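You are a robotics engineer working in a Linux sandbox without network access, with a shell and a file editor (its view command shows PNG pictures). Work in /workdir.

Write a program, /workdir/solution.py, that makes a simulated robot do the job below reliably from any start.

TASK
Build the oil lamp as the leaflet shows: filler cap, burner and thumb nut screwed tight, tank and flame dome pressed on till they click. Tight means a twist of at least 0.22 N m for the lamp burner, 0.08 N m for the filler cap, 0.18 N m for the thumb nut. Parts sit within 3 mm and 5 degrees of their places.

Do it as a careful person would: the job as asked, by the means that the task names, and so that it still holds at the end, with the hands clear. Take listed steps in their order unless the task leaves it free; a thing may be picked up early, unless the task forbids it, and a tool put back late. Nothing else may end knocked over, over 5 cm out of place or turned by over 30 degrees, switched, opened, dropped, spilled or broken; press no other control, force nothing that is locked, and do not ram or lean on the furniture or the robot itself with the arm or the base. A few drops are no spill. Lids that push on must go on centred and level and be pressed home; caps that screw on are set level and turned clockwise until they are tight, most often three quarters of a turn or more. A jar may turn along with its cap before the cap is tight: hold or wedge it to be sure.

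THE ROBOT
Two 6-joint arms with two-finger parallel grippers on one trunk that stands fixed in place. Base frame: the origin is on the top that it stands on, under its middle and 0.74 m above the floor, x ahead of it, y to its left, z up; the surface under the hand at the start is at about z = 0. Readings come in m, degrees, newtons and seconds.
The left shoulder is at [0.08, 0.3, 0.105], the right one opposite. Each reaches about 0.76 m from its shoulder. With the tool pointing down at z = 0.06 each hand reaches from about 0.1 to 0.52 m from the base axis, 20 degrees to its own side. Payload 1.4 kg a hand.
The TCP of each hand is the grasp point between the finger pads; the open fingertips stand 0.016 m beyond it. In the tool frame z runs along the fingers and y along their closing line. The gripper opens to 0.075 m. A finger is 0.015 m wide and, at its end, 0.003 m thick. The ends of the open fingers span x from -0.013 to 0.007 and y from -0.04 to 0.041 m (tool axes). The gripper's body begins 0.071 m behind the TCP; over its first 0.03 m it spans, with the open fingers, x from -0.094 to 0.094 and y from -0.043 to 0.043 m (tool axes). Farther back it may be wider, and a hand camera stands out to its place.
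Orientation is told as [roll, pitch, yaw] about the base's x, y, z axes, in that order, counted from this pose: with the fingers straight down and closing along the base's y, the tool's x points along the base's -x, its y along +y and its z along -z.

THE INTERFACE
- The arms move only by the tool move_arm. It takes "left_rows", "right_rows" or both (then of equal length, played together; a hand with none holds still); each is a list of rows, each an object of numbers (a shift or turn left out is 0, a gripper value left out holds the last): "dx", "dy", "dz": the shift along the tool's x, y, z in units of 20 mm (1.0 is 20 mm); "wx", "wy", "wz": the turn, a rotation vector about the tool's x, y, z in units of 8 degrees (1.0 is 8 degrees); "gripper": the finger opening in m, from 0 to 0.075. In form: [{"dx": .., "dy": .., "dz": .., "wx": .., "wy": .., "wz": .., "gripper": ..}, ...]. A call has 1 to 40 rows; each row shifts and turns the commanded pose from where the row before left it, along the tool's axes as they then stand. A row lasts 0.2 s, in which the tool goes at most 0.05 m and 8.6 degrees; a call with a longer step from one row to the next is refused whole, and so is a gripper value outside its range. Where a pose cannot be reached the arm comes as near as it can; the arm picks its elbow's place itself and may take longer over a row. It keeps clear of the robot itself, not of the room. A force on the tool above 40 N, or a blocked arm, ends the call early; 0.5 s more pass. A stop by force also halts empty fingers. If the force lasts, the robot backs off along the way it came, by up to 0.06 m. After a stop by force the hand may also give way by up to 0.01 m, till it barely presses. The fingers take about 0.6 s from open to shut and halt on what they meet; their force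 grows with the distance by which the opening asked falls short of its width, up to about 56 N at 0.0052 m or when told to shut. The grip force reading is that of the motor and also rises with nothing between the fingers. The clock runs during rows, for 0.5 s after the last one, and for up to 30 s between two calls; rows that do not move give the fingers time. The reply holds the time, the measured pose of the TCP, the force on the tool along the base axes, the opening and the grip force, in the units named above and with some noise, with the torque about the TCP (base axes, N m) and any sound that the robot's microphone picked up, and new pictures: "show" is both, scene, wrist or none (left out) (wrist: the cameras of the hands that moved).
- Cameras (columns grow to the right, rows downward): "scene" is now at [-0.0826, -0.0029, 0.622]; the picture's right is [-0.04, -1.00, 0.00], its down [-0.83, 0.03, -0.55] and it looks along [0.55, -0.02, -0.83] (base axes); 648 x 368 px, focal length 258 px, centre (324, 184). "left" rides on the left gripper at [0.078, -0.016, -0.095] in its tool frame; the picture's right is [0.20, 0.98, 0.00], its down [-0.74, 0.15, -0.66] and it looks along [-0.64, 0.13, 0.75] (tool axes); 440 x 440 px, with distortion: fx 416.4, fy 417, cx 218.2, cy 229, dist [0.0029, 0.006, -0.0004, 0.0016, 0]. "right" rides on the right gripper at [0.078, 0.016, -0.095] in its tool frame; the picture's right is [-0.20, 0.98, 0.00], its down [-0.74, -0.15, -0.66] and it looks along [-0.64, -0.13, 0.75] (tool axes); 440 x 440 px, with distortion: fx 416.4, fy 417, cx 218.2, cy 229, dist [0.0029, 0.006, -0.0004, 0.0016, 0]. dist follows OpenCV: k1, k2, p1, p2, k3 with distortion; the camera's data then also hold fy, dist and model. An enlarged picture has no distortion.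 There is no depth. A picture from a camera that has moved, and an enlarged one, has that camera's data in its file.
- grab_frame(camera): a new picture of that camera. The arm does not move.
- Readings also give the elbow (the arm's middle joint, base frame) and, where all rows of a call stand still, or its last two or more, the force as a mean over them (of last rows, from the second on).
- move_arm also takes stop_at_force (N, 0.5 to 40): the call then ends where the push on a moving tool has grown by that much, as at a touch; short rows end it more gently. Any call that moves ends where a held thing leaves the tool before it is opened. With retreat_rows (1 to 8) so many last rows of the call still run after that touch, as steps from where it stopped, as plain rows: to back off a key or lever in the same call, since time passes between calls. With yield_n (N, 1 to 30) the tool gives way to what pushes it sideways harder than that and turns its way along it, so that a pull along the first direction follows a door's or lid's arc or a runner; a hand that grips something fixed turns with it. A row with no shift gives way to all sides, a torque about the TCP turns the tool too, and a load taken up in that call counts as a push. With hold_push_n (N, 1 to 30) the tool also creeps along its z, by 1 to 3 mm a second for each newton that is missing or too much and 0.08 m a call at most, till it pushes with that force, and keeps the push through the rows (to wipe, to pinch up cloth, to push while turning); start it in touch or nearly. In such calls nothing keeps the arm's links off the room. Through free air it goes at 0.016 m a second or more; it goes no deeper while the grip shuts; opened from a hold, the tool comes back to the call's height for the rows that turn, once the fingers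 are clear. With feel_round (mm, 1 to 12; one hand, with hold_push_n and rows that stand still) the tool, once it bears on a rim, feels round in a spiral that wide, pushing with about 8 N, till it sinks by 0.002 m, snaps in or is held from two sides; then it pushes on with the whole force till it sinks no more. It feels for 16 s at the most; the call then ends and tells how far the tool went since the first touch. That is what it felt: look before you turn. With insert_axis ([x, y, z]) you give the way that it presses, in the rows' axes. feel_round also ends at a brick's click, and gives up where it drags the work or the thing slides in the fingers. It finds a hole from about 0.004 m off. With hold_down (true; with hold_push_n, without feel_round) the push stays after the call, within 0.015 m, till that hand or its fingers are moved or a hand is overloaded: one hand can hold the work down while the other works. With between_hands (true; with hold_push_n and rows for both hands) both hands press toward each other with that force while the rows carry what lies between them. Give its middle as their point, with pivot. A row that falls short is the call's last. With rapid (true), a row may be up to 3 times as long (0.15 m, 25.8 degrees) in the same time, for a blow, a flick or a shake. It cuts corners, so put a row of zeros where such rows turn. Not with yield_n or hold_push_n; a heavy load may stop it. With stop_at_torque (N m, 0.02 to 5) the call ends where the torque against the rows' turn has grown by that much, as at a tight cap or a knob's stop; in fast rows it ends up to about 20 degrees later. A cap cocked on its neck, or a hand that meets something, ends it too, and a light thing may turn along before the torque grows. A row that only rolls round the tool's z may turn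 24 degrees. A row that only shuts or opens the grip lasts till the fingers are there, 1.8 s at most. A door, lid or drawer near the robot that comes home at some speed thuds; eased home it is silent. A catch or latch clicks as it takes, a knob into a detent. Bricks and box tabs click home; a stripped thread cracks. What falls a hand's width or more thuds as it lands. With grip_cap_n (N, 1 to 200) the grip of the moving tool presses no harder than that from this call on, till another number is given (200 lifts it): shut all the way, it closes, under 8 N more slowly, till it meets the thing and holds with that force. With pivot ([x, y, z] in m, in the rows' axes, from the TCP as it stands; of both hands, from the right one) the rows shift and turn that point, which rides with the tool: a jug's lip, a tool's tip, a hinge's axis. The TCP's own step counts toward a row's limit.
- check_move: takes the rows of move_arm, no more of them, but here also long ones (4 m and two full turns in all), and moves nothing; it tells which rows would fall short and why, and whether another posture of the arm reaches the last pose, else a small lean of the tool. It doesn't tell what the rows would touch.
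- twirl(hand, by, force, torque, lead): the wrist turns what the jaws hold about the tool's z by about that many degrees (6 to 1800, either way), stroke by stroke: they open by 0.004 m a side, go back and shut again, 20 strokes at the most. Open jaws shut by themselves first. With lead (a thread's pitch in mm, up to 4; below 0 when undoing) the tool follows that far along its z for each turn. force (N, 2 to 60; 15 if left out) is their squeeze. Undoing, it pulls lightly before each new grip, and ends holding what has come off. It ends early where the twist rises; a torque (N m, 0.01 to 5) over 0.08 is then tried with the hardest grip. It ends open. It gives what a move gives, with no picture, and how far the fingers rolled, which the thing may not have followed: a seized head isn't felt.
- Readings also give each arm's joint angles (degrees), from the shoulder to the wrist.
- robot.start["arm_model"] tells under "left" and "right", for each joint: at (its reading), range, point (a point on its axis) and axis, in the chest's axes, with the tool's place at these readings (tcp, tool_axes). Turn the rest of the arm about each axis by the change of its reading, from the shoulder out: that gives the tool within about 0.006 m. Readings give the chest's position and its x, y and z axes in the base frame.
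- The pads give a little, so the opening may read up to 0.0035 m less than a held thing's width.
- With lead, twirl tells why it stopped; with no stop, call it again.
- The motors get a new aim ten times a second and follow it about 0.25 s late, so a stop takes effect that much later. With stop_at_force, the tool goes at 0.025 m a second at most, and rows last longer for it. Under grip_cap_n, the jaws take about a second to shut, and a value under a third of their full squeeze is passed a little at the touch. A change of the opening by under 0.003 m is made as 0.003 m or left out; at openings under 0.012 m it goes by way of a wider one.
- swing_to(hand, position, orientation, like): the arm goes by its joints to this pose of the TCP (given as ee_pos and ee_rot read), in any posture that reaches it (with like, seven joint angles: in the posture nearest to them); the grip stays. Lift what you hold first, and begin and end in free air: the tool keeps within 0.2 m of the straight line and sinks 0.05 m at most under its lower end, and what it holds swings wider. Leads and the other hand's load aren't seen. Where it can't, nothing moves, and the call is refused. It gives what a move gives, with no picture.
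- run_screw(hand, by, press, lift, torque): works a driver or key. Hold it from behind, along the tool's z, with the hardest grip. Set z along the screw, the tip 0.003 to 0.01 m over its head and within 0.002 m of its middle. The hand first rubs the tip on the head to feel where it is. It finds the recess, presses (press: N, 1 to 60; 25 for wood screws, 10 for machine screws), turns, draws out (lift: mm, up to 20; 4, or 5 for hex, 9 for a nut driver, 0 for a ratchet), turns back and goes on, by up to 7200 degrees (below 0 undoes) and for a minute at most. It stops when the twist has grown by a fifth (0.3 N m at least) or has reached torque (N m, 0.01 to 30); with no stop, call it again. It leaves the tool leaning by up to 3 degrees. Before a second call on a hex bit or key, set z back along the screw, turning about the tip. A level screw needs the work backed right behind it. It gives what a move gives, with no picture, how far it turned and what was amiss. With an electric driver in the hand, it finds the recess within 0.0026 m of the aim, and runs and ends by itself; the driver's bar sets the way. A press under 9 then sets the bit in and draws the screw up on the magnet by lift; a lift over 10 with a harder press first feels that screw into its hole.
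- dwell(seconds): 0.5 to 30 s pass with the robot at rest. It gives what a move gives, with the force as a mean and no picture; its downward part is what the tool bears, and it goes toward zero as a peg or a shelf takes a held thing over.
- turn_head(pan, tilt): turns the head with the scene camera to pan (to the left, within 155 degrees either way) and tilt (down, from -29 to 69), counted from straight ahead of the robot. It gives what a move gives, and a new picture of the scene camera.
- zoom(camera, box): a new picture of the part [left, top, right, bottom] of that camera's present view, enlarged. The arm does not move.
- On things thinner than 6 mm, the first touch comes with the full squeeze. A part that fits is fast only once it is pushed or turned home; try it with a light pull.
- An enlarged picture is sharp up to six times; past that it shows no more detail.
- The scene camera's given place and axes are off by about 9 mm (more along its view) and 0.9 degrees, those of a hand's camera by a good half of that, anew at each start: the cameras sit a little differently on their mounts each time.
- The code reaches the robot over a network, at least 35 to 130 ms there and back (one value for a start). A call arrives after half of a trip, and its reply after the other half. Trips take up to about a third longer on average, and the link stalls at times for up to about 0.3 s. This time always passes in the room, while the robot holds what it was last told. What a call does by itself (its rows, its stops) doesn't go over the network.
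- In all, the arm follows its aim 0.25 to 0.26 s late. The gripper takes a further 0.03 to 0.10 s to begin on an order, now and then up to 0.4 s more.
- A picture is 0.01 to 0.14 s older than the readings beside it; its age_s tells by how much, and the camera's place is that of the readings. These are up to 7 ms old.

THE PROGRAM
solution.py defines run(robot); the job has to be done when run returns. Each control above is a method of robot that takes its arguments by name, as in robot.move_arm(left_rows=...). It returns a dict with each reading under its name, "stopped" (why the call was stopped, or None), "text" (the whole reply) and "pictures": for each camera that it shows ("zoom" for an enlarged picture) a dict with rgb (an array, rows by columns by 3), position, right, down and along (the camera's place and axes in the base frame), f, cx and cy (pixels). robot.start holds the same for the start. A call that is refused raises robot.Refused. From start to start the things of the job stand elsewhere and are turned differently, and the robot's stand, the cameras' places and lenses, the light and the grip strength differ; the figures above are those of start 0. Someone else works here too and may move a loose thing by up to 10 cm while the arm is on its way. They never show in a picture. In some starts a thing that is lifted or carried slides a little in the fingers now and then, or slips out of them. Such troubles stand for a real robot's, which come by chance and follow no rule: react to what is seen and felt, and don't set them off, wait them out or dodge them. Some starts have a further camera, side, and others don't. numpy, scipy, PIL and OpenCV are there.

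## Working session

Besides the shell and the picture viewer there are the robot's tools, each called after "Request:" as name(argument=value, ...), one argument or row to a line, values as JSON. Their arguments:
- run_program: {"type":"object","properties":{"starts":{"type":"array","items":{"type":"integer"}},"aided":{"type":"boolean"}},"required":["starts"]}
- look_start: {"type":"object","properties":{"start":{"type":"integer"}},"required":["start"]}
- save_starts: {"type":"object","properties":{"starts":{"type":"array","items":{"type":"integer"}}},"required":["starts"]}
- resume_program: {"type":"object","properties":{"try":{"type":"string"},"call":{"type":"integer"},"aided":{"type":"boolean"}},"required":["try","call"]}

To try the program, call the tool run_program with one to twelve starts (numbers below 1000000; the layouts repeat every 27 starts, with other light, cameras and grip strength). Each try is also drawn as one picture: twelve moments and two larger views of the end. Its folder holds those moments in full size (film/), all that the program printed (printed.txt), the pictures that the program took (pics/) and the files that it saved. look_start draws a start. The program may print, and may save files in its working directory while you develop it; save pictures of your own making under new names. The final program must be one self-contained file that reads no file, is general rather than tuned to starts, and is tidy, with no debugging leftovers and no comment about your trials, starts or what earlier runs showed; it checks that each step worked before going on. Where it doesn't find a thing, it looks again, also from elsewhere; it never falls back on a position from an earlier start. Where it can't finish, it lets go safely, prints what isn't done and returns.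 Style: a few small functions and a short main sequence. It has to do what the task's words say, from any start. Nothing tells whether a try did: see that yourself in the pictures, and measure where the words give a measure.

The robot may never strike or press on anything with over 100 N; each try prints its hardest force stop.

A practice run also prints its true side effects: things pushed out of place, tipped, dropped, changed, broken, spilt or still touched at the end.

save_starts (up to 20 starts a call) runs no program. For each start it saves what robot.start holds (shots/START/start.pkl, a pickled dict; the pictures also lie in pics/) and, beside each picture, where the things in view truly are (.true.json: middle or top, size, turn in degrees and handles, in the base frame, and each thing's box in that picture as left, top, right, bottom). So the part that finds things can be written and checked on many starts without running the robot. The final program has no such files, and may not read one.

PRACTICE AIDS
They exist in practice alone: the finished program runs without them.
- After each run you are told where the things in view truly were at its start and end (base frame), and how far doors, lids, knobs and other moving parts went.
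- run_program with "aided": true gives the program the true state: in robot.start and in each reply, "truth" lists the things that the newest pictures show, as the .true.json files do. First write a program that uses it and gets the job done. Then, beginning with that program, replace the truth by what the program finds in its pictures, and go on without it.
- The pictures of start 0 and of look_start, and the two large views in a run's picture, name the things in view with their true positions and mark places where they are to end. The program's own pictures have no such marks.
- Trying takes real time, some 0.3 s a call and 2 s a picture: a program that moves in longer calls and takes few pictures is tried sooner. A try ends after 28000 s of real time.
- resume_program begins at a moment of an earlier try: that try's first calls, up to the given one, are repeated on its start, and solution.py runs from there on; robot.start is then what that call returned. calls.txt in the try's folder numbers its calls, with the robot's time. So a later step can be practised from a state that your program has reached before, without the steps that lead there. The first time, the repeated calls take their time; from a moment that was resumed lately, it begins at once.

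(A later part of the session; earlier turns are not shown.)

```bash
cd /workdir; cat src/f_job.py
```

```text
from e_shop import *


# ---------------------------------------------------------------- taking and laying down

Grip = collections.namedtuple("Grip", "frames width bite tilt force askews cost under firm", defaults=((0,), 0, 0, True))
Choice = collections.namedtuple("Choice", "grip frame tilt askew")


def across(*points, yaws=range(0, 360, 15)):
    """Frames at these points (mm) for the pads to bear on, closing along their y axes."""
    return [shift(*np.multiply(point, MM)) @ turn(2, yaw) for point in points for yaw in yaws]


RIM = [DISH @ turn(2, angle) @ shift(0.042, 0, 0.0353) @ turn(1, 78) @ turn(2, yaw)
       for angle in range(0, 360, 30) for yaw in (90, -90)]
ASKEW = (0, -10, 10, -20, 20)
GRIPS = {  # where the pads bear, the width there and how far they reach down (mm), best tilt, squeeze (N)
    "stand": [Grip(across((42, -32, 19), (-42, -32, 19), yaws=(0, 180)), 65.6, 10, 0, 200)],
    "tank": [Grip(across((0, 0, 34), yaws=(0, 180)), 58, 22, 0, 200, ASKEW)],
    "cap": [Grip(across((0, 0, 9)), 24.8, 11, 10, 30)],
    "washer": [Grip(across((0, 0, 1.75)), 50, 9, 0, 25, under=6), Grip(across((0, 0, 2.4)), 50, 2.8, 0, 25, cost=8)],
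    "burner": [Grip(across((0, 0, 12)), 44, 14, 10, 30)],
    "wick": [Grip(across((0, 0, 98)), 9.1, 7, 25, 15),
             Grip(across((0, 0, 52), (0, 0, 15), yaws=range(0, 360, 30)), 9.1, 7, 90, 15, cost=12, firm=False)],
    "collar": [Grip(across((0, 0, 12)), 58, 13, 15, 30)],
    "dome": [Grip(across((0, 0, 21.5)), 36, 9, 15, 200)],
    "reflector": [Grip(across((0, 0, 39), yaws=(90, -90)), 15.5, 16, 60, 200, ASKEW),
                  Grip(across((0, 0, 45), yaws=(90, -90)), 15.5, 16, 60, 200, ASKEW, 1.5),
                  Grip(RIM, 5.8, 10, 0, 200, ASKEW, 9, firm=False)],
    "nut": [Grip(across((0, 0, 9.5)), 25.6, 10, 30, 30)],
    "chimney": [Grip(across((0, 0, 141)), 39.8, 26, 42, 30),
                Grip(across((0, 0, 14), yaws=range(0, 360, 30)), 50.8, 14, 100, 40, cost=12, firm=False)],
}
PAD = np.array([(x, 0, z) for z in np.arange(-12, 16.1, 0.5) for x in np.arange(-30, 6.1, 0.5)
                if x > np.interp(z, *np.array(FINGER)[:, :2].T)]) * MM
BACK = shift(z=-0.06)
SQUAT = ("cap", "burner", "collar", "dome", "nut")
CLICKING = ("tank", "dome")
SPINS = np.arange(0, 360, 5)
NOWHERE = np.zeros((0, 3))


def lifted(part, tool):
    return shift(z=0.042 if part.name == "wick" else 0.02) @ tool


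def opening(grip, spare=22):
    return min(OPEN, (grip.width + spare) * MM)


def tilted(T, choice):
    return T @ choice.frame @ turn(1, -choice.tilt) @ turn(0, choice.askew)


def grasp_pose(part, T, choice):
    """The tool's pose for holding the part, which is at T."""
    tool = tilted(T, choice) @ DOWN
    heights = PAD @ tool[2, :3]
    bite = min(choice.grip.bite * MM, 1.35 * (tool[2, 3] - carry(T, part.mesh.points)[:, 2].min()) + choice.grip.under * MM)
    return tool @ shift(*-PAD[heights < heights.min() + bite].mean(0))


def squeezed(part, held, choice):
    """The part's pose in the hand once the pads have centred it."""
    point = choice.frame[:3, 3]
    normal = choice.frame[:3, 1] if part.name in ANGULAR else unit(held[1, :3] * (1, 1, 0))
    lever = np.cross(held[:3, :3] @ normal, (0, 1, 0))
    out = nudged(held, np.r_[unit(lever) * np.arcsin(min(length(lever), 1)), 0, 0, 0])
    out[:3, 3] += carry(held, point) * (1, 0, 1) - carry(out, point)
    return out


def touching(shop, part, T):
    """The table, the part and whatever it touches at T."""
    obstacles = Obstacles(shop.world, shop.world.placed())
    gaps = obstacles.gaps(carry(T, part.mesh.samples(200))).min(1)
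    return {None, part, *(owner for owner, gap in zip(obstacles.owners, gaps) if gap < 5 * MM)}


def above_table(grip, tool):
    """Whether the gripper stays above the table with its tool at that pose."""
    balls = hand_balls("left", opening(grip))
    heights = carry(tool, balls[:, :3])[:, 2] - balls[:, 3]
    return heights.min() > -MM and heights[2 * len(FINGER_BALLS):].min() > 4 * MM


def choices(part, T):
    """Grasps in which the fingers meet nothing of the part but what they grip; each with its cost."""
    own = Obstacles(None, [part])
    for grip in GRIPS[part.name]:
        thin = grip.frames is RIM
        shut = hand_balls("left", opening(grip, 12 if thin else 3))[:2 * len(FINGER_BALLS)]
        for choice in itertools.product([grip], grip.frames, range(-45, 46, 15) if thin else range(-160, 161, 5), grip.askews):
            choice = Choice(*choice)
            _, sideways, upward, _ = tilted(T, choice)[2]
            if upward > (0.05 if part.name == "chimney" else 0.45) and (thin or abs(sideways) < 0.45):
                tool = grasp_pose(part, T, choice)
                held = squeezed(part, inverse(tool) @ T, choice)
                if above_table(grip, tool) and np.min(own.gaps(carry(inverse(held), shut[:, :3]))[1:] - shut[:, 3]) > -MM:
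                    cost = grip.cost + abs(choice.tilt - grip.tilt) / 5 + abs(choice.askew) / 3 + 10 * abs(sideways) * (not thin)
                    yield cost + 30 * max(0.45 - upward, 0), choice, tool, held


def grasp_options(shop, part, but):
    """All grasps that clear the things round the part, best first, with how near they come to the robot's body."""
    T, trunk, options = shop.world.pose(part), shop.world.things["trunk"], []
    near, grasps = touching(shop, part, T), list(choices(part, T))
    for arm, grip in itertools.product(shop.arms, GRIPS[part.name]):
        room = Room(arm, opening(grip), near, [arm.other, trunk, *but])
        body = Room(arm, opening(grip), [None], [arm.other, *(thing for thing in shop.world.placed() if thing is not trunk)])
        shut = Room(arm, opening(grip, 0), [None], [arm.other, trunk, part, *but])
        for cost, choice, tool, held in grasps:
            ease = room.ease(tool, tool @ BACK, lifted(part, tool)) if choice.grip is grip else 0
            ease = min(ease, shut.ease(tool, scale=0.5)) if ease > 0 and grip.under else ease
            if ease > 0:
                cramped = max(25 - min(body.clearance(joints_for(arm.name, pose)) for pose in (tool, tool @ BACK)) / MM, 0)
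                tried = sum(np.exp(-length(between(tool, old) * (2, 2, 2, 30, 30, 30)) ** 2)
                            for other, old in shop.grasps if other is arm)
                options.append((ease - cost - 6 * tried - cramped / 4, arm, choice, held, tool, cramped, tried))
    return sorted(options, key=lambda option: -option[0])


def takings(shop, part, but=()):
    """Ways to take the part, best first: the merit, the arm, the choice of grasp and the part's pose in the hand.

    Grasps close to the robot's body are asked about, and the closest count only where there is no other.
    """
    options, kept = grasp_options(shop, part, but), []
    for closest, spare in ((21, 0.008), (55, 0.006), (55, 0)):
        kept, asked = [], 0
        for *option, tool, cramped, tried in options:
            asked += 0 < cramped < closest
            if not cramped or (cramped < closest and len(kept) < 15 and asked < 80 and admitted(shop, *option[1:3], tool, spare)):
                kept.append((option, tried))
        if any(tried < 0.5 for _, tried in kept):
            break
    return [option for option, _ in kept]


def admitted(shop, arm, choice, tool, spare):
    """Asks the robot about a grasp that is reached from the front, with so much to spare all round."""
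    shop.park(*shop.arms)
    if abs(arm.gap - opening(choice.grip)) > 4 * MM:
        arm.grip(opening(choice.grip))
    poses = [shift(*aside) @ tool @ shift(z=-back) for back in (0.06, 0.03, 0) for aside in spare * corners((-1, 1), (-1, 1), [-0.4])]
    path = [joints_for(arm.name, T) for T in poses]
    front = path[0] * (0.7, 1, 1, 1, 1, 1)
    return np.isfinite(path).all() and arm.admits([*np.linspace(arm.joints(), front, 4)[1:], *np.linspace(front, path[0], 4)[1:], *path])


def lamp_room(shop, arm, part, but=()):
    return Room(arm, opening(GRIPS[part.name][0], 12), shop.lamp(), [arm.other, part, *but], loaded=False)


def drop_of(held):
    """How far the fingertips reach below a part that is held so (mm)."""
    tips = carry(inverse(held), corners(FINGER[-1][1:3], [0], FINGER[-1][:1]) * MM)
    return max(-tips[:, 2].min() / MM, 0)


def mountings(shop, room, part, held):
    """The merit of mounting a part that is held so, and the tool's best pose for it with the part in its seat."""
    step, seat = STEPS[part.name], shop.seat_of(part) @ shift(z=1.3 * drop_of(held) * MM)
    tools = [seat @ turn(2, spin) @ inverse(held) for spin in ([0] if part.name in ANGULAR else SPINS)]
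    eases = np.array([room.ease(tool, tool @ shift(z=-0.035), shift(z=step.clear * MM) @ tool) for tool in tools])
    if step.twist:
        eases += sum(np.cumprod([np.roll(eases > 4, way * k) for k in range(1, 13)], axis=0).sum(0) for way in (1, -1)) / 3
    eases += 0.3 * (np.maximum(np.roll(eases, 2), 0) + np.maximum(np.roll(eases, -2), 0))
    return eases.max(), tools[eases.argmax()]


def fit_to_mount(part, choice, held):
    """Whether a grasp is firm enough for mounting, and upright enough for pressing or screwing."""
    return choice.grip.firm and -held[2, 2] > (0.85 if part.name in CLICKING else 0.55 if STEPS[part.name].twist else -1)


def sight_part(shop, arm, part):
    """Looks at a loose part from close by; if it is not where it should be, it is searched for round there."""
    middle = carry(shop.world.pose(part), part.mesh.centre)
    things = [thing for thing in shop.lamp() if thing.name == "tank" and part.name == "stand"] + [part]
    if not set(things) & set(shop.look(arm.camera, middle, part.mesh.radius + 0.03, things)):
        picture, part.local = shop.close_up(arm.camera, middle, 1.0), None
        shop.explain(picture)
        shop.find(picture, part, middle * (1, 1, 0))
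        raise Trouble(f"the {part.name} is not where it was")


def grips(arm):
    width = arm.choice.grip.width
    return width - 4.5 < arm.gap / MM < width / np.cos(np.radians(arm.choice.askew)) + 2.5


def check_grip(arm):
    if not grips(arm):
        raise Trouble(f"the {arm.name} hand has no proper grip")


def take(shop, part, arm, choice):
    """Closes in on the part, looking twice on the way, and grips it."""
    world = shop.world

    def goal():
        return grasp_pose(part, world.pose(part), choice)

    arm.choice = choice
    shop.grasps.append((arm, goal()))
    shop.park(arm.other)
    arm.grip(opening(choice.grip))
    arm.travel(joints_for(arm.name, goal() @ BACK))
    sight_part(shop, arm, part)
    arm.glide(goal() @ shift(z=-0.03))
    sight_part(shop, arm, part)
    arm.settle(goal() @ shift(z=-0.02), 1.5 * MM)
    arm.glide(goal() @ shift(z=-0.002), stop_at_force=15)
    arm.settle(goal(), 0.8 * MM)
    arm.grip(0, choice.grip.force)
    check_grip(arm)
    world.put(part, squeezed(part, world.seen_from(arm.hand, part), choice), doubt(1.5, 1.5, 0.7, 0.7), arm.hand)
    arm.load, arm.mishaps, part.handled = part, 0, True


def lift(shop, arm):
    arm.glide(lifted(arm.load, arm.pose()))
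    sight_load(shop, arm)


def let_go(shop, arm, parent=None, spare=12):
    """Opens the fingers and draws them back."""
    part, arm.load = arm.load, None
    shop.world.hand_over(part, parent, doubt(1.5, 1.5, 1.5, 1.5))
    arm.grip(opening(arm.choice.grip, spare))
    arm.move(arm.within_reach(arm.pose() @ shift(z=-0.035)))


def free_spots(shop, part, avoid):
    """Spots on the table with room round them for the part and a hand."""
    spots = grid(0.025, (0.1, 0.66), (-0.7, 0.7))
    low, high = shop.top.edges
    on = carry(inverse(shop.world.pose(shop.top)), spots)[:, :2]
    spots = spots[np.all((on > low + 0.1) & (on < high - 0.1), axis=1)]
    obstacles = Obstacles(shop.world, [thing for thing in shop.world.placed() if thing is not part])
    room = np.minimum(obstacles.gaps(spots + 0.01 * UP)[1:].min(0), cdist(spots, avoid).min(1, initial=1))
    room -= length(part.mesh.points[:, :2]).max()
    return spots[room > 0.025], room[room > 0.025]


def layings(shop, part, avoid):
    """Spots and turns for laying the part down so that it is easy to take again: the best first, and some of the rest."""
    here, options = shop.world.pose(part)[:3, 3], []
    bases = [base_of(name) for name in (SIDE if part.name != "reflector" else ["left"])]
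    for spot, space in zip(*free_spots(shop, part, avoid)):
        base = min(bases, key=lambda base: length(spot - base))
        cost = 10 * abs(length((spot - base)[:2]) - 0.33) + 3 * length(spot - here) - 20 * min(space, 0.07)
        cost += 0.1 * min(len(shop.grasps), 8) * RANDOM.random()
        yaw = heading(spot - base) - (90 if part.name != "tank" else 180 * (base[1] < 0))
        options += [(cost + abs(turned) / 100, spot, yaw + turned) for turned in range(-150, 181, 30)]
    options = [option[1:] for option in sorted(options, key=lambda option: option[0])]
    return options[:400] + options[400::11]


def rests_for(part):
    """The ways in which the part may come to lie, each with the tilt and roll at which it is let go."""
    leans = {UPRIGHT: (0, 15, 30), LYING: (0, 15)} if part.name in SQUAT else {(52, 0): (0, -20, -40)}
    return [(rest, (rest[0] + more, rest[1])) for rest in RESTS[part.name] for more in leans.get(rest, [0])]


def holding(part, tilt, choice, held):
    """The spin of a held part that lets the hand lay it down with that tilt, and the tool's pose on it; or None."""
    T = resting(part, tilt, 0)
    spin = turn(2, (heading(T[2]) - heading(-held[2])) * (part.name not in ANGULAR))
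    grasp = spin @ inverse(held)
    return (spin, grasp) if (T @ grasp)[2, 2] < -0.05 and above_table(choice.grip, T @ grasp) else None


def onward_grasps(shop, part, rest):
    """The arms and grasps (tool poses on the part) that get it from that rest to its usual one, or straight to its seat."""
    usual = [tilt for other, tilt in rests_for(part) if other == RESTS[part.name][0] != rest]
    due = part is shop.wanted and part.name in ANGULAR and stand_placed(shop, part)
    rooms, grasps = [lamp_room(shop, arm, part) for arm in shop.arms], []
    for _, choice, _, held in sorted(choices(part, resting(part, rest, 0)), key=lambda grasp: grasp[0]) if usual or due else []:
        if any(holding(part, tilt, choice, held) for tilt in usual):
            grasps += [(arm, inverse(held)) for arm in shop.arms]
        elif due and fit_to_mount(part, choice, held):
            grasps += [(room.arm, inverse(held)) for room in rooms if mountings(shop, room, part, held)[0] > 5]
    return grasps[::len(grasps) // 60 * 2 + 1]


def reachable_layings(shop, part, ways, avoid):
    """Poses on the table that these ways of holding can reach, each with its way and how well it leads on (0 to 1)."""
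    rooms = {arm: Room(arm, opening(GRIPS[part.name][0]), [None], [arm.other, part], loaded=False) for arm in shop.arms}

    def reaches(arm, tool, least=6):
        return rooms[arm].ease(tool, tool @ BACK, lifted(part, tool)) > least

    for rest, tilt in rests_for(part):
        able = [(arm, choice, *hold) for _, arm, choice, held in ways for hold in [holding(part, tilt, choice, held)] if hold]
        onward = onward_grasps(shop, part, rest) if able else []
        settled = rest == RESTS[part.name][0] and not onward
        for spot, yaw in layings(shop, part, avoid) if able else []:
            T, landed = (shift(*spot) @ resting(part, way, yaw) for way in (tilt, rest))
            way = next((way for way in able[:30] if reaches(way[0], T @ way[3], 9 if tilt == UPRIGHT else 6)), None)
            if way:
                yield settled + sum(reaches(arm, landed @ grasp, 8) for arm, grasp in onward) / 5, T @ way[2], *way[:2]
                if not onward:
                    break


def find_laying(shop, part, ways, avoid=NOWHERE):
    """The best pose on the table that one of these ways of holding the part can reach, and that way."""
    options = []
    for promise, *laying in reachable_layings(shop, part, ways, avoid):
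        if promise >= 1:
            return laying
        options.append((promise + 0.3 * RANDOM.random(), laying))
    if not options:
        raise Trouble(f"no way to move the {part.name}")
    return max(options, key=lambda option: option[0])[1]


def set_aside(shop, part, avoid=NOWHERE):
    """Moves a loose part to a better place on the table."""
    T, arm, choice = find_laying(shop, part, takings(shop, part), avoid)
    take(shop, part, arm, choice)
    lift(shop, arm)
    lay_down(shop, arm, T)


def unload(shop, arm):
    """Lays down what the arm holds."""
    lay_down(shop, arm, find_laying(shop, arm.load, [(0, arm, arm.choice, shop.world.seen_from(arm.hand, arm.load))])[0])


def loose_near(shop, point, part):
    """The loose parts round a point other than this one, the nearest first."""
    loose = [thing for thing in shop.in_view() if thing.name in GRIPS and not thing.in_lamp() and thing is not part]
    gaps = [length((shop.world.pose(thing)[:3, 3] - point)[:2]) for thing in loose]
    return [loose[i] for i in np.argsort(gaps) if gaps[i] < 0.22]


def lay_down(shop, arm, T):
    world, part = shop.world, arm.load

    def goal(height):
        held = world.seen_from(arm.hand, part)
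        return shift(z=height) @ (T if part.name in ANGULAR else spun_like(T, planned @ held)) @ inverse(held)

    planned = T @ inverse(world.seen_from(arm.hand, part))
    arm.travel(joints_for(arm.name, goal(0.04)))
    sight_load(shop, arm)
    arm.glide(goal(0.015))
    arm.settle(goal(0.012), 2 * MM)
    arm.follow(arm.line(goal(-0.003), 0.003), stop_at_force=8)
    arm.relax()
    let_go(shop, arm, spare=22)
    world.put(part, T, doubt_lying(part, T))
    sight_part(shop, arm, part)


def sight_load(shop, arm):
    """Measures how the part sits in the hand, where it may have slid or swung round."""
    world, part = shop.world, arm.load
    check_grip(arm)
    if part in shop.look(arm.camera, arm.pose()[:3, 3], 0.03 + part.mesh.radius, [part]):
        return
    picture, held = shop.close_up(arm.camera, arm.pose()[:3, 3], 1.0), world.seen_from(arm.hand, part)
    pivot, options = shift(*carry(held, arm.choice.frame[:3, 3])), [(LEAST_MERIT.get(part.colour, 0.3), held)]
    for angle in range(-90, 91, 15):
        saved = world.x.copy(), world.P.copy()
        world.put(part, pivot @ turn(1, angle) @ inverse(pivot) @ held, SLIDES[1], arm.hand)
        options.append((world.fit(picture, part, 0.2) * world.colour_share(picture, part), world.seen_from(arm.hand, part)))
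        world.x, world.P = saved
    world.put(part, max(options, key=lambda option: option[0])[1], SLIDES[1], arm.hand)


# ---------------------------------------------------------------- the stand's place

BERTHS = {"chimney": 0.06, "rack": 0.01}
PLATE = np.array([p for p in corners(np.linspace(-81, 81, 21), np.linspace(-79, 79, 21), [8]) if abs(p[:2]).max() > 78]) * MM


def slide_path(start, goal, delay, bow):
    """Poses of the stand on a bowed way from start to goal; it begins to turn after a share of that way."""
    step, times = between(start, goal), np.linspace(0, 1 + delay, 24)
    aside = 4 * bow * np.cross(UP, unit(step[3:]))
    return [nudged(start, np.r_[step[:3] * turned, (step[3:] + aside * (1 - gone)) * gone])
            for turned, gone in zip(np.maximum(times - delay, 0), np.minimum(times, 1))]


def misplacement(spot):
    """How far a spot lies outside those where the lamp leaves each arm room to work and to watch the other."""
    left, right = (length((spot - base_of(name))[:2]) for name in SIDE)
    return max(abs(left - 0.4) - 0.08, abs(right - 0.37) - 0.07, 0.2 - spot[0], (spot[0] - 0.3) / 2)


def stand_placed(shop, part):
    """Whether the stand is where both arms can work on the lamp; that matters most for the reflector."""
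    if not shop.things["stand"].known():
        return False
    T, strict = shop.world.pose(shop.things["stand"]), part.name in ("tank", "reflector")
    turned = abs(wrapped(heading(T[:, 0]) - heading(T[:3, 3] - base_of("left")) + 62))
    return misplacement(T[:3, 3]) < shop.allowance + (0.02 if strict else 0.05) and turned < (15 if strict else 23)


def in_the_way(obstacles, path):
    """The things that the stand would meet on a path or crowd at its end."""
    gaps = np.array([obstacles.gaps(carry(T, PLATE)).min(1) for T in path])
    berth = np.array([BERTHS.get(owner and owner.name, 0) for owner in obstacles.owners])
    hit = (gaps.min(0) < np.minimum(0.015 + berth, gaps[0] - 0.002)) | (gaps[-1] < 0.025 + 1.3 * berth * (berth > 0.02))
    return list(dict.fromkeys(owner for owner, blocked in zip(obstacles.owners[1:], hit[1:]) if blocked))


def plan_slide(shop):
    """The path to a place where both arms can work on the lamp, and the parts that lie in the way."""
    start, best = shop.world.pose(shop.things["stand"]), (np.inf,)
    obstacles = Obstacles(shop.world, [thing for thing in shop.world.placed() if not thing.in_lamp()])
    for spot in sorted(grid(0.02, (0.15, 0.42), (-0.2, 0.17)), key=misplacement):
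        goal = shift(*spot) @ turn(2, heading(spot - base_of("left")) - 62)
        for delay, bow in itertools.product((0, 0.5, 1), (0, -0.04, 0.04, -0.08, 0.08)):
            cost = 14 * length(spot - (0.26, 0, 0)) + 400 * max(misplacement(spot), 0) + 0.1 * delay + 5 * abs(bow)
            if cost < best[0]:
                path = slide_path(start, goal, delay, bow)
                blockers = in_the_way(obstacles, path)
                cost += sum(1 if thing.name in GRIPS and thing.name not in ("wick", "washer") else 60 for thing in blockers)
                best = min(best, (cost, path, [thing for thing in blockers if thing.name in GRIPS]), key=lambda plan: plan[0])
    return best[1:]


def slide_on(shop, path):
    """Drags the stand by a pair of its clips as far along the path as one grasp allows."""
    world, stand, options = shop.world, shop.things["stand"], []
    for _, arm, choice, held in takings(shop, stand)[:60]:
        room, count = Room(arm, OPEN, [None], [arm.other, *shop.lamp()]), 0
        lamp = Obstacles(world, shop.lamp())
        for T in path:
            tool = T @ inverse(held)
            if room.ease(tool, tool @ BACK) < 4:
                break
            links = arm_balls(arm.name, joints_for(arm.name, tool), BODY_BALLS)
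            if np.min(lamp.gaps(carry(path[0] @ inverse(T), links[:, :3])) - links[:, 3]) < 0.012:
                break
            count += 1
        options.append((count - len(options) / 20, count, arm, choice))
    if not options or max(count for _, count, _, _ in options) < 3:
        raise Trouble("no way to move the stand")
    _, count, arm, choice = max(options, key=lambda option: option[0])
    take(shop, stand, arm, choice)
    tools = [T @ inverse(world.seen_from(arm.hand, stand)) for T in path[:count]]
    reply = arm.follow([joints_for(arm.name, T) for a, b in zip(tools, tools[1:]) for T in straight(a, b)], stop_at_force=25)
    arm.relax()
    let_go(shop, arm)
    T = world.pose(stand)
    world.put(stand, shift(*T[:2, 3]) @ turn(2, heading(T[:, 0])), doubt(0.1, 5, 8, 0.2))
    sight_part(shop, arm, stand)
    if reply["stopped"]:
        raise Trouble("the stand did not slide all the way")
    return path[count - 1:]
```

```bash
cd /workdir; cat src/g_mount.py
```

```text
from f_job import *


# ---------------------------------------------------------------- mounting

PITCH = 1.5
GENTLE = 8
SLENDER = ("wick", "reflector")


def focus_of(shop, part):
    """Where the cameras look while the part goes to its seat."""
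    return carry(shop.seat_of(part), STEPS[part.name].focus * MM * UP)


def off_seat(shop, part):
    """How far the part is beside and above its seat (mm), and how far it is turned out of it."""
    T = inverse(shop.seat_of(part)) @ shop.world.pose(part)
    at_mouth = carry(T, max(STEPS[part.name].entry * MM - T[2, 3], 0) * UP)
    return length(at_mouth[:2]) / MM, T[2, 3] / MM, max(lean(T), abs(heading(T[:, 0])) * (part.name in ANGULAR))


def in_place(shop, part):
    beside, above, askew = off_seat(shop, part)
    return beside < 3.5 and abs(above) < 2.5 and askew < (4.5 if part.mesh.radius > 0.03 else 7)


def entered(shop, part):
    """Whether the part is already on its way into its seat."""
    if not (part.known() and shop.host_of(part) in shop.lamp()):
        return False
    beside, above, askew = off_seat(shop, part)
    return beside < 5 and askew < 10 and -8 < above < STEPS[part.name].entry - 3


def sight_seated(shop, part, cameras, height=0.5):
    """Measures a part that should be so many mm above its seat; tells whether it showed."""
    step, host = STEPS[part.name], shop.host_of(part)
    shop.world.put(part, shift(*np.add(step.seat, height * UP) * MM), doubt(1.2, 1.2 * (part.name in ANGULAR), 0.5, 2), host)
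    return any([part in shop.look(camera, focus_of(shop, part), step.view * MM + 0.01, [*supports(shop, part), part])
                for camera in cameras])


def supports(shop, part):
    """What tells the place of the part's seat, the plainest first."""
    host, names = shop.host_of(part), ("tank", "reflector")[:1 + (part.name == "nut")]
    return [*(thing for thing in map(shop.things.get, names) if thing.mounted and thing is not host), host]


def plan_mount(shop, part, but=()):
    """The best arm and grasp for taking the part and mounting it, if there is one."""
    rooms, merits, options = {arm: lamp_room(shop, arm, part, but) for arm in shop.arms}, {}, [(-np.inf, None, None)]
    for merit, arm, choice, held in takings(shop, part, but):
        if fit_to_mount(part, choice, held):
            key = arm, id(choice.frame if part.name in ANGULAR else choice.grip), choice.tilt, choice.askew
            if key not in merits:
                merits[key] = mountings(shop, rooms[arm], part, held)[0]
            options.append((merit + merits[key], arm, choice))
    return max(options, key=lambda option: option[0])[1:]


def make_room(shop, part):
    """Moves a loose thing that is in the way of taking or mounting the part, or else the part itself."""
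    here, seat, free = shop.world.pose(part)[:3, 3], shop.seat_of(part)[:3, 3], bool(takings(shop, part))
    avoid = np.vstack([point * (1, 1, 0) + 0.09 * corners((-1, 0, 1), (-1, 0, 1), [0]) for point in (here, seat)])
    crowd = loose_near(shop, seat if free else here, part)[:3]
    for but in [[thing] for thing in crowd] + [crowd] * (len(crowd) > 1):
        if (plan_mount(shop, part, but)[0] if free else takings(shop, part, but)) and takings(shop, but[0]):
            return set_aside(shop, but[0], avoid)
    set_aside(shop, part)


class Mounting:
    """Brings the part in an arm's grip into its seat, watched by both hands."""

    def __init__(self, shop, arm):
        self.shop, self.world, self.arm, self.part = shop, shop.world, arm, arm.load
        self.step, self.host, self.watchers = STEPS[arm.load.name], shop.host_of(arm.load), [arm.camera]
        self.merit, self.planned = mountings(shop, lamp_room(shop, arm, self.part), self.part, self.held())

    def held(self):
        return self.world.seen_from(self.arm.hand, self.part)

    def goal(self, height):
        """The tool's pose that has the part so many mm above its seat."""
        seat = self.shop.seat_of(self.part)
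        seat = seat if self.part.name in ANGULAR else spun_like(seat, self.planned @ self.held())
        return seat @ shift(z=height * MM) @ inverse(self.held())

    def height(self):
        """How much farther the part can go down while it is held (mm)."""
        return off_seat(self.shop, self.part)[1] - drop_of(self.held())

    def measure(self):
        """Fits the part and its host from each watching camera; gives what each of them saw."""
        self.world.loosen(self.host, doubt(0.05, 0.1, 0.2, 0.1))
        things, focus = [*supports(self.shop, self.part), self.part], focus_of(self.shop, self.part)
        views = [self.shop.look(camera, focus, self.step.view * MM, things) for camera in self.watchers]
        check_grip(self.arm)
        return views

    def watch(self):
        """Measures, and tells how many cameras saw both the part and its host."""
        views = self.measure()
        if not any(thing.in_lamp() for seen in views for thing in seen):
            raise Trouble("the lamp is not where it was")
        if not any(self.part in seen for seen in views):
            raise Trouble(f"the {self.part.name} has shifted in the grip")
        return sum(self.part in seen and self.host in seen for seen in views)

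    def call_watcher(self):
        """Brings the other hand's camera to look across the latest line of sight; if it can't come, the head helps."""
        if self.arm.other.gap < 0.9 * OPEN:
            self.arm.other.grip(OPEN)
        arm, room, mouth = self.arm, Room(self.arm.other), carry(self.shop.seat_of(self.part), self.step.entry * MM * UP)
        lower = arm_balls(arm.name, joints_for(arm.name, self.goal(0)), hand_balls(arm.name, OPEN))
        room.others = np.vstack([room.others, lower])
        latest = unit((mouth - self.world.pose(self.watchers[-1])[:3, 3]) * (1, 1, 0))
        hidden = [thing for thing in self.shop.things.values() if thing.mounted or thing is self.part]
        views = self.shop.viewpoints(room, mouth, (0.2, 0.25, 0.3), hidden,
                                     lambda way: 8 * len(self.watchers) * abs(np.cross(latest, way)[2]) + 4 * way[2])
        if self.shop.turn_to(views, alone=False):
            self.watchers = [arm.camera, arm.other.camera]
        elif self.shop.head not in self.watchers:
            self.watchers.append(self.shop.head)

    def line_up(self, height, play):
        self.arm.glide(self.goal(height), stop_at_force=12)
        for tries in range(6):
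            self.watch()
            beside, _, askew = off_seat(self.shop, self.part)
            if beside < play and askew < 2:
                return
            self.arm.settle(self.goal(height), 0.8 * play * MM, self.held()[:3, 3], upward=0.3)
            if tries >= 2 and beside < 2.5 and askew < 4:
                return
        raise Trouble(f"the {self.part.name} does not line up")

    def approach(self):
        """Brings the part over its seat and makes sure that it is seen there from two sides."""
        arm = self.arm
        self.shop.park(arm.other)
        arm.travel(joints_for(arm.name, self.goal(self.step.clear + 10)))
        sight_load(self.shop, arm)
        self.call_watcher()
        self.watch()
        self.line_up(self.step.clear, 1.5)
        if self.watch() < 2 or self.part.name in SLENDER:
            self.call_watcher()
            self.watch()

    def push(self, depth, force):
        """Goes so many mm straight down, or till the push has grown by the force."""
        self.arm.follow(self.arm.line(shift(z=-depth * MM) @ self.arm.pose(), 0.004), stop_at_force=force)
        self.arm.relax()

    def sink(self):
        """Pushes the part down, feeling round for the way if need be; tells whether it is caught."""
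        firm = min(14, 0.7 * self.arm.choice.grip.force)
        for force in (GENTLE, firm, None, firm):
            beside, _, askew = off_seat(self.shop, self.part)
            if self.height() < self.step.catch or beside > 4 or askew > 6:
                break
            if force:
                self.push(self.height() + 2, force)
            else:
                self.arm.feel_down(3, 10)
            self.world.loosen(self.shop.things["stand"], doubt(0, 0.3, 0.5, 0))
            if force != GENTLE or self.step.twist or self.height() > self.step.catch:
                self.measure()
        return self.height() < self.step.catch and off_seat(self.shop, self.part)[0] < 5

    def insert(self):
        """Lowers the part till it is in its seat, or on the thread or the catch."""
        for attempt in range(5):
            if attempt % 2 == 0 and attempt or not entered(self.shop, self.part):
                self.line_up(self.step.entry + 3, self.step.play)
            if self.sink():
                return
            self.call_watcher()
        raise Trouble(f"the {self.part.name} does not go in")

    def press(self):
        """Pushes ever harder till a click is heard."""
        for depth in (10, 15, 22):
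            if not self.shop.clicked:
                self.push(depth, 36)
        if not self.shop.clicked:
            raise Trouble(f"the {self.part.name} does not click")

    def finish(self):
        """Lets go and checks the part's place."""
        let_go(self.shop, self.arm, self.host)
        if not (sight_seated(self.shop, self.part, self.watchers) and in_place(self.shop, self.part)):
            raise Trouble(f"the {self.part.name} does not show in its place")
        self.part.mounted = True


class Screwing:
    """Turns a part down its thread, stroke by stroke, about the axis of its seat."""

    def __init__(self, shop, arm):
        self.shop, self.world, self.arm, self.part = shop, shop.world, arm, arm.load
        self.grasp, self.level = shop.world.seen_from(self.part, arm.hand), off_seat(shop, self.part)[1]
        arm.load = None
        shop.world.hand_over(self.part, shop.host_of(self.part), doubt())
        shop.park(arm.other)
        self.room = lamp_room(shop, arm, self.part)

    def tool(self, spin, sunk=0.0):
        return self.shop.seat_of(self.part) @ shift(z=(self.level - sunk) * MM) @ turn(2, spin) @ self.grasp

    def spin(self):
        return heading((inverse(self.shop.seat_of(self.part)) @ self.arm.pose() @ inverse(self.grasp))[:, 0])

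    def free(self, way):
        """How far the tool can turn on that way."""
        spin = self.spin()
        return max(itertools.takewhile(lambda a: self.room.ease(self.tool(spin + way * a), scale=1.6) > 3, range(5, 161, 5)), default=0)

    def stroke(self, step, torque):
        """Turns clockwise till the twist rises; gives whether it did, and how far the tool got."""
        spin = self.spin()
        path = [self.tool(spin - a, 0.5 + a * PITCH / 360) for a in np.arange(step, max(self.free(-1), 10) + 0.1, step)]
        reply = self.arm.follow([joints_for(self.arm.name, T) for T in path], stop_at_torque=torque)
        turned = wrapped(spin - self.spin())
        self.level -= turned * PITCH / 360
        self.arm.relax()
        return "torque" in (reply["stopped"] or ""), turned

    def regrip(self):
        """Opens, turns back, measures the part's height and grips it again."""
        arm, part = self.arm, self.part
        arm.grip(opening(arm.choice.grip, 12))
        self.grasp = grasp_pose(part, np.eye(4), arm.choice)
        spin, back = self.spin(), self.free(1)
        arm.move([joints_for(arm.name, self.tool(spin + a)) for a in np.linspace(0, back, back // 7 + 2)])
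        self.world.loosen(self.shop.things["stand"], doubt(0, 0.7, 1, 0))
        if not sight_seated(self.shop, part, [arm.camera], self.level) or not entered(self.shop, part):
            raise Trouble(f"the {part.name} is off its thread")
        self.level = off_seat(self.shop, part)[1]
        arm.settle(self.tool(spin + back), MM)
        arm.grip(0, arm.choice.grip.force)
        check_grip(arm)

    def tighten(self):
        """The part is tight when the twist stops two strokes running, with the part down."""
        twist, stops, left = STEPS[self.part.name].twist, 0, 3200
        while left > 0:
            if self.free(-1) < 30 or (stops and self.level >= 2):
                self.regrip()
            stopped, turned = self.stroke(2.0 if stops else 4.0 if self.level < 2 else 6.0, twist + 0.11)
            stops, left = (stops + 1 if turned < 12 else 1) if stopped else 0, left - max(turned, 60)
            if stops >= 2 and self.level < 2:
                self.arm.load = self.part
                return
        raise Trouble(f"the {self.part.name} does not get tight")


def mount(shop, part):
    """One go at a part: it is mounted, or at least put where that is easier."""
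    arm = next((arm for arm in shop.arms if arm.load is part), None)
    if arm is None:
        arm, choice = plan_mount(shop, part)
        if arm is None:
            return make_room(shop, part)
        take(shop, part, arm, choice)
        if not entered(shop, part):
            lift(shop, arm)
    job = Mounting(shop, arm)
    if not entered(shop, part):
        if job.merit < 0 or not fit_to_mount(part, arm.choice, job.held()):
            return unload(shop, arm)
        job.approach()
        shop.clicked = False
    job.insert()
    if part.name in CLICKING:
        job.press()
    if job.step.twist:
        job.watchers = [arm.camera]
        Screwing(shop, arm).tighten()
    job.finish()


# ---------------------------------------------------------------- the whole job

def place_stand(shop, part):
    """Moves a part that is in the way of the stand or, once none is, the stand."""
    if stand_placed(shop, part):
        return
    path, blockers = plan_slide(shop)
    if blockers:
        return set_aside(shop, blockers[0], np.vstack([carry(T, PLATE) for T in path]))
    shop.allowance = max(misplacement(path[-1][:3, 3]), 0)
    while len(path) > 1:
        path = slide_on(shop, path)


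def back_off(shop, arm):
    """Frees a hand after a trouble: with its load straight up, or else open and backward."""
    part = arm.load
    arm.relax()
    inside = part and part.name != "stand" and entered(shop, part)
    if part and part.name != "stand" and grips(arm) and not inside:
        away, arm.mishaps = shift(z=0.06) @ arm.pose(), arm.mishaps + 1
    else:
        if part:
            shop.world.hand_over(part, shop.host_of(part) if inside else None, doubt(5, 5, 3, 3))
        arm.load, away = None, arm.pose() @ shift(z=-0.04)
        arm.grip(min(arm.gap + 0.015, OPEN))
    if arm.pose()[2, 3] < 0.3:
        arm.follow(arm.within_reach(away), stop_at_force=15)


def recover(shop):
    """Clears the view and finds out afresh where everything is."""
    for arm in shop.arms:
        back_off(shop, arm)
    shop.survey()


def sight(shop, thing):
    """Makes sure of a loose thing's place, looking from elsewhere if need be."""
    if thing.known():
        shop.inspect(thing)
    for arm in shop.arms:
        if not thing.known():
            shop.scan(arm)
    if not thing.known():
        raise Trouble(f"the {thing.name} is not to be seen")


def recheck(shop, part):
    """Looks from the side at a part that was left on the lamp: it is done, on its way, or else loose again."""
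    step = STEPS[part.name]
    height, arm = np.clip(off_seat(shop, part)[1], 0.5, step.catch), shop.face(part)
    if not (arm and sight_seated(shop, part, [arm.camera], height) and entered(shop, part)):
        shop.world.hand_over(part, None, doubt(3, 3, 2, 2))
    elif in_place(shop, part) and not step.twist and (shop.clicked or part.name not in CLICKING):
        part.mounted = True


def advance(shop, part):
    """Takes the next step toward having the part mounted."""
    holder = next((arm for arm in shop.arms if arm.load), None)
    if holder:
        sight_load(shop, holder)
        if holder.load is not part or holder.mishaps > 2 or not stand_placed(shop, part):
            return unload(shop, holder)
    elif part in shop.lamp():
        recheck(shop, part)
        if part.mounted or not part.in_lamp():
            return
    elif not stand_placed(shop, part):
        sight(shop, shop.things["stand"])
        return place_stand(shop, part)
    else:
        sight(shop, part)
    if part.in_lamp() or stand_placed(shop, part):
        mount(shop, part)


def attempt(shop, task, *arguments):
    """Carries out a task, and tells whether it went without trouble."""
    try:
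        task(*arguments)
    except Exception as trouble:
        print(trouble)
        shop.troubles += 1
        return False
    return True


def build(shop, part):
    """Keeps at a part till it is mounted; tells whether it is."""
    shop.wanted, shop.troubles, shop.grasps, shop.clicked, smooth = part, 0, [], False, True
    for _ in range(20):
        smooth = (smooth or attempt(shop, recover, shop)) and attempt(shop, advance, shop, part)
        if part.mounted:
            return True
    return False


def lower_load(shop, arm):
    """Lowers the load where it is till it touches something, and lets go."""
    lowest = carry(shop.world.pose(arm.load), arm.load.mesh.points)[:, 2].min()
    arm.follow(arm.within_reach(shift(z=-lowest - 0.003) @ arm.pose()), stop_at_force=8)
    arm.relax()
    let_go(shop, arm)


def leave(shop):
    """Lays down whatever is held and takes the hands clear."""
    for arm in shop.arms:
        attempt(shop, back_off, shop, arm)
        for release in (unload, unload, lower_load):
            if arm.load:
                attempt(shop, release, shop, arm)
        attempt(shop, shop.park, arm)


def run(robot):
    shop = Shop(robot)
    attempt(shop, shop.get_ready)
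    for name in STEPS:
        if not build(shop, shop.things[name]):
            break
    leave(shop)
    undone = [name for name in STEPS if not shop.things[name].mounted]
    print("not done: " + ", ".join(undone) if undone else "the lamp is built")
```

```bash
cd /workdir; cat src/d_arm.py; cat dev/driver.py; cat /tmp/w/t54.py /tmp/w/t55.py
```

```text
from c_vision import *


# ---------------------------------------------------------------- keeping clear

LEVERS = np.radians([0.5, 0.5, 0.45, 0.28, 0.22, 0.16])
PARKED = np.array([0.0, -25, 70, 45, 90, 0])
TABLE = block((-2000, 2000), (-2000, 2000), (-100, 0))
RANDOM = np.random.default_rng(0)


class Obstacles:
    """The table's block and those of some things, as they stand in the world or else in their own frames."""

    def __init__(self, world, things):
        blocks = [(thing, world.pose(thing) @ T if world else T, *rest) for thing in things for T, *rest in thing.blocks]
        self.owners, poses, halves, rounded = zip((None, *TABLE), *blocks)
        self.views = np.array([inverse(T) for T in poses])
        self.halves, self.rounded = np.array(halves)[:, None], np.array(rounded)

    def gaps(self, points):
        """The distance of each block from each point."""
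        at = points @ self.views[:, :3, :3].swapaxes(1, 2) + self.views[:, None, :3, 3]
        at[self.rounded, :, 0], at[self.rounded, :, 1] = length(at[self.rounded, :, :2]), 0
        beyond = np.abs(at) - self.halves
        return length(np.maximum(beyond, 0)) + np.minimum(beyond.max(2), 0)


class Room:
    """What an arm must keep clear of; its fingers and load may come close to the near things."""

    def __init__(self, arm, gap=None, near=(), but=(), loaded=True):
        world, other = arm.world, arm.other
        self.arm = arm
        self.obstacles = Obstacles(world, [thing for thing in world.placed() if thing is not arm.load and thing not in but])
        self.others = arm_balls(other.name, PARKED if other in but else other.joints(), hand_balls(other.name, other.gap))
        self.balls = hand_balls(arm.name, arm.gap if gap is None else gap)
        if arm.load and loaded:
            points = carry(world.seen_from(arm.hand, arm.load), arm.load.mesh.samples(50))
            self.balls = np.vstack([np.c_[points, np.zeros(50)], self.balls])
        tips = np.pad(self.balls[:, 3] < 0.006, (0, 2 + len(LINK_BALLS)))
        fingers = np.arange(len(tips)) < len(self.balls) - len(BODY_BALLS) - len(STALK_BALLS)
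        self.lenient = np.array([(owner in near) & (tips if owner and owner.in_lamp() else fingers) for owner in self.obstacles.owners])
        self.lenient[[owner is world.things["trunk"] for owner in self.obstacles.owners], -len(LINK_BALLS):2 - len(LINK_BALLS)] = True

    def clearance(self, q):
        balls = arm_balls(self.arm.name, q, self.balls)
        at, radii = balls[:, :3], balls[:, 3]
        gaps = self.obstacles.gaps(at) - radii
        others = cdist(at, self.others[:, :3]) - radii[:, None] - self.others[:, 3]
        upper = slice(-len(LINK_BALLS), 3 - len(LINK_BALLS))
        own = cdist(at[:len(self.balls)], at[upper]) - radii[:len(self.balls), None] - radii[upper]
        wrist = length(at[-1, :2] - base_of(self.arm.name)[:2]) - 0.07
        return min(np.where(self.lenient & (gaps > -MM), 1, gaps).min(), others.min() - 0.018, 3 * own.min(), 3 * wrist)

    def ease(self, *poses, scale=1):
        """How easily the tool takes these poses (0 to 15); -inf if it cannot take one."""
        joints = [joints_for(self.arm.name, T) for T in poses]
        room = min(joint_room(self.arm.readings(q)) for q in joints)
        clearance = min(self.clearance(q) for q in joints) / scale if room > 4 else 0
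        return min(clearance / 0.002, 10.0) + min(room / 4, 5.0) if clearance > 0.004 else -np.inf


class Router:
    """Finds a way between two postures that keeps a margin, or less where the ends force it."""

    def __init__(self, room, start, goal, margin):
        self.room, self.ends, self.margin = room, np.array([start, goal]), margin
        self.tight = np.array([room.clearance(q) for q in self.ends]) - 2 * MM

    def reach(self, a, b):
        """The farthest posture on the straight way from a to b."""
        way, done, share = np.abs(b - a) @ LEVERS, 0.0, 0.0
        while done < 1:
            q = a + share * (b - a)
            needed = min(self.margin, np.min(self.tight + 0.15 * length((self.ends - q) * LEVERS)))
            spare = self.room.clearance(q) - needed
            if spare < 0:
                return a + done * (b - a)
            done, share = share, min(1.0, share + (spare + 0.008) / max(way, 1e-6))
        return b

    def sample(self):
        """A posture near the straight way, drawn more or less toward the parked one."""
        q = self.ends[0] + RANDOM.random() * (self.ends[1] - self.ends[0])
        q = q + RANDOM.random() ** 2 * (PARKED - q) * (0, 1, 1, 1, 1, 0) + RANDOM.normal(0, (10, 8, 10, 15, 10, 20))
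        return np.clip(q, LOWEST + 6, HIGHEST - 6)

    def way(self, attempts=400):
        start, goal = self.ends
        trees = [[[start]], [[goal]]]
        for attempt in range(attempts):
            self.margin *= 0.6 if attempt % 100 == 99 else 1
            target = self.sample() if attempt else goal
            for tree in trees if attempt % 2 == 0 else trees[::-1]:
                branch = min(tree, key=lambda branch: length((branch[-1] - target) * LEVERS))
                target = self.reach(branch[-1], target)
                tree.append(branch + [target])
            if trees[0][-1][-1] is trees[1][-1][-1]:
                return self.shortened(trees[0][-1] + trees[1][-1][-2::-1])
        return None

    def shortened(self, path):
        for rounds in range(3):
            if rounds:
                path = [q for a, b in zip(path, path[1:]) for q in (a, (2 * a + b) / 3, (a + 2 * b) / 3)] + path[-1:]
            kept, i = path[:1], 0
            while i < len(path) - 1:
                i = next(j for j in range(len(path) - 1, i, -1) if j == i + 1 or self.reach(path[i], path[j]) is path[j])
                kept.append(path[i])
            path = kept
        return path


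# ---------------------------------------------------------------- an arm

DEAD_BAND = np.array([0.08, 0.15, 0.0, 0.45, 0.5, 0.45])
ROW_UNITS = np.repeat([np.radians(8), 0.02], 3)
OPEN = 0.075
STIFFNESS = 3000.0


class Arm:
    """Moves one arm to true poses, allowing for the errors and the friction of its joints."""

    def __init__(self, shop, name):
        self.shop, self.world, self.name = shop, shop.world, name
        start = shop.robot.start
        self.aim = pose_of(start[name + "_ee_pos"], start[name + "_ee_rot"])
        self.hand = self.world.add_hand(name, joints_for(name, self.aim))
        self.camera, self.fingers = self.world.add(Thing(name + " camera")), self.world.add(Thing(name + " fingers"))
        self.camera.lens = lens_of(name, start["pictures"][name])
        self.world.put(self.camera, inverse(self.aim) @ camera_pose(start["pictures"][name]), doubt(0.5, 0.5, 4, 4), self.hand)
        self.world.put(self.fingers, np.eye(4), doubt(), self.hand)
        self.way, self.gap, self.mishaps = np.zeros(6), -1.0, 0
        self.load = self.choice = self.other = None
        self.read(start)

    def read(self, reply):
        self.world.moved(self.hand, joints_for(self.name, pose_of(reply[self.name + "_ee_pos"], reply[self.name + "_ee_rot"])))
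        if abs(reply[self.name + "_finger_gap"] - self.gap) > 0.15 * MM:
            self.gap = reply[self.name + "_finger_gap"]
            self.fingers.mesh = finger_mesh(self.gap)

    def pose(self):
        return self.world.pose(self.hand)

    def joints(self):
        return self.hand.q + self.world.joint_errors(self.hand, self.hand.q)

    def readings(self, q):
        return q - self.world.joint_errors(self.hand, q) if np.isfinite(q[0]) else q

    def resting_aim(self):
        """The commanded pose at which the arm would stand as it does, pressing on nothing."""
        return tool_pose(self.name, self.hand.q + DEAD_BAND * self.way)

    def rows(self, aims):
        """The robot's argument for going from the present aim through these."""
        steps = [between(np.eye(4), inverse(a) @ b) / ROW_UNITS for a, b in zip([self.aim, *aims], aims)]
        return {self.name + "_rows": [dict(zip(("wx", "wy", "wz", "dx", "dy", "dz"), step.tolist())) for step in steps]}

    def admits(self, path):
        """Whether the robot, which keeps clear of its own body, lets the arm go through these true postures."""
        poses = [tool_pose(self.name, self.readings(q)) for q in path[::-(len(path) // 40 + 1)][::-1]]
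        return "fall short" not in self.shop.robot.check_move(**self.rows(poses))["text"]

    def play(self, aims, **options):
        """Commands these poses, a row each; the reply's "stopped" also tells of a row that fell short and of a link that leant."""
        for first in range(0, len(aims), 40):
            rows, self.aim = self.rows(aims[first:first + 40]), aims[:first + 40][-1]
            reply = self.shop.call("move_arm", **rows, **options)
            amiss = re.findall(r"out of reach|leant on something", reply["text"])
            if reply["stopped"] or amiss:
                self.aim = self.resting_aim()
                return dict(reply, stopped=reply["stopped"] or amiss[0])
        return reply

    def follow(self, path, rest=2, **options):
        """Goes through true postures, with each joint led by its dead band."""
        aims, last = [self.aim], self.hand.q
        for q in map(self.readings, path):
            if joint_room(q) < -1.5:
                raise Trouble("a pose is out of reach")
            turning = (np.abs(q - last) > 0.12) | ((q - last) * self.way > 0)
            self.way, last = np.where(turning, np.sign(q - last), self.way), np.where(turning, q, last)
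            aims += straight(aims[-1], tool_pose(self.name, q + DEAD_BAND * self.way), 0.045, 8.0)
        return self.play(aims[1:] + aims[-1:] * rest, **options)

    def move(self, path, trust=1.0, **options):
        """Follows a path through free air, and takes the place reached as the new reckoning."""
        reply = self.follow(path, **options)
        self.aim = nudged(self.aim, trust * between(self.aim, self.resting_aim()))
        if reply["stopped"]:
            raise Trouble(f"the {self.name} arm was stopped: {reply['stopped']}")

    def relax(self):
        """Stops pressing."""
        self.play(straight(self.aim, self.resting_aim()))

    def feel_down(self, reach, force):
        """Presses down and feels round for a hole, then stops pressing."""
        axis = -self.pose()[2, :3]
        reply = self.play([self.aim] * 2, hold_push_n=force, feel_round=reach, insert_axis=axis.tolist())
        self.aim = shift(z=-reply[self.name + "_wrist_force"][2] / STIFFNESS) @ self.resting_aim()
        self.relax()

    def line(self, T, step=0.01):
        return [joints_for(self.name, pose) for pose in straight(self.pose(), T, step)]

    def within_reach(self, T):
        """As much of the straight way to a pose as the joints allow."""
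        return list(itertools.takewhile(lambda q: joint_room(self.readings(q)) > 0, self.line(T)))

    def glide(self, T, **options):
        self.move(self.line(T), **options)

    def route(self, q, margin, attempts=400):
        """Postures on a way round whatever is between, wider where the robot asks for that; None if there is none."""
        paths = []
        for more in (0, 0.015, 0.035):
            way = Router(Room(self), self.joints(), q, margin + more).way(attempts)
            if not way:
                break
            paths.append([posture for a, b in zip(way, way[1:]) for posture in eased(a, b, 0.025 if self.load else 0.04)])
            if self.admits(paths[-1]):
                return paths[-1]
        return paths[0] if paths else None

    def travel(self, q):
        if joint_room(self.readings(q)) < 0:
            raise Trouble("a pose is out of reach")
        path = self.route(q, 0.02)
        if not path:
            raise Trouble(f"no free way for the {self.name} arm")
        self.go_along(path)

    def go_along(self, path):
        """Follows a long path, with a fresh reckoning shortly before its end."""
        if len(path) > 14:
            self.move(path[:-6])
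        self.move(path[-6 * (len(path) > 14):])

    def settle(self, T, within, point=(0, 0, 0), upward=1.0, tries=5):
        """Corrects till a point that rides with the tool is in place; the wrist moves only if it must."""
        for attempt in range(tries):
            q, wanted = self.joints(), joints_for(self.name, T)
            wrist = np.abs(wanted - q)[3:] > 0.8 + 0.5 * attempt
            if not wrist.any() and length((carry(T, point) - carry(self.pose(), point)) * (1, 1, upward)) < within:
                return
            q[3:] = np.where(wrist, wanted[3:], q[3:])
            for _ in range(2):
                pose, joints, axes = chain(self.name, q)
                at = carry(pose, point)
                q[:3] += np.degrees(np.linalg.solve(np.cross(axes[:3], at - joints[:3]).T, carry(T, point) - at))
            self.move([q], trust=0.6, stop_at_force=20)

    def grip(self, gap, force=200):
        self.shop.call("move_arm", **{self.name + "_rows": [{"gripper": float(min(gap, OPEN))}]}, grip_cap_n=force)

    def rise(self):
        """Leaves the start pose straight upward, leaning out as far as the wrist needs."""
        T = self.pose()
        outward = turn(2, SIDE[self.name] * self.joints()[0])
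        axis = outward[:3, 1]
        heights = np.linspace(T[2, 3], 0.3, 9)[1:]
        self.move([joints_for(self.name, nudged(T, np.r_[-axis * max(z - 0.14, 0) * 4.9, 0, 0, z - T[2, 3]])) for z in heights])


def eased(a, b, step):
    """Postures from a (left out) to b that begin and end slowly."""
    rows = int(length((b - a) * LEVERS) / step) + 2
    return [a + (b - a) * (1 - np.cos(np.pi * (i + 1) / rows)) / 2 for i in range(rows)]


def lens_of(name, data):
    """A camera's name, focal length, centre and picture size."""
    return name, data["f"], np.array([data["cx"], data["cy"]]), np.array(np.shape(data["rgb"])[1::-1])
import sys; sys.path.insert(0,'/workdir/dev')
from drv import *
def run(robot):
    go(robot)
import sys;sys.path.insert(0,'/workdir/dev')
from f3 import *
import json
w0,cam,data,_=pickle.load(open('/workdir/runs/028_start17/review072.pkl','rb'));w0=pickle.loads(w0)
shop=make(1);w=shop.world
for n,t in shop.things.items():
    if w0.things[n].known(): w.put(t,w0.pose(w0.things[n]),doubt())
w.put(shop.things['chimney'],shift(.781,-.436),doubt());w.put(shop.things['leaflet'],shift(.73,-.025)@turn(2,-47),doubt())
shop.top.blocks=w0.things['table top'].blocks;shop.top.edges=w0.things['table top'].edges;print(shop.top.edges*1e3)
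print(report(shop))
t0=time.time();path,bl=plan_slide(shop);print(time.time()-t0);sw=np.vstack([carry(X,PLATE) for X in path]);print('stand goal',path[-1][:2,3]*1e3,heading(path[-1][:,0]),[b.name for b in bl], Obstacles(w,[shop.things['rack']]).gaps(carry(path[-1],PLATE))[1:].min())
for b in bl:
    X,a,c=find_laying(shop,b,takings(shop,b),sw);w.put(b,X,doubt());print(' aside',b.name,X[:2,3]*1e3,a.name,ch(c))
w.put(shop.things['stand'],path[-1],doubt())
for n in STEPS:
    print(n,*chainplan(shop,shop.things[n]));seat(shop,[n])
import sys;sys.path.insert(0,'/workdir/dev')
from f3 import *
for s in STARTS:
    shop=make(s);t=time.time();path,bl=plan_slide(shop);print(s,(path[-1][:2,3]*1e3).round(),[b.name for b in bl],'%.1fs'%(time.time()-t),end=' | ')
```

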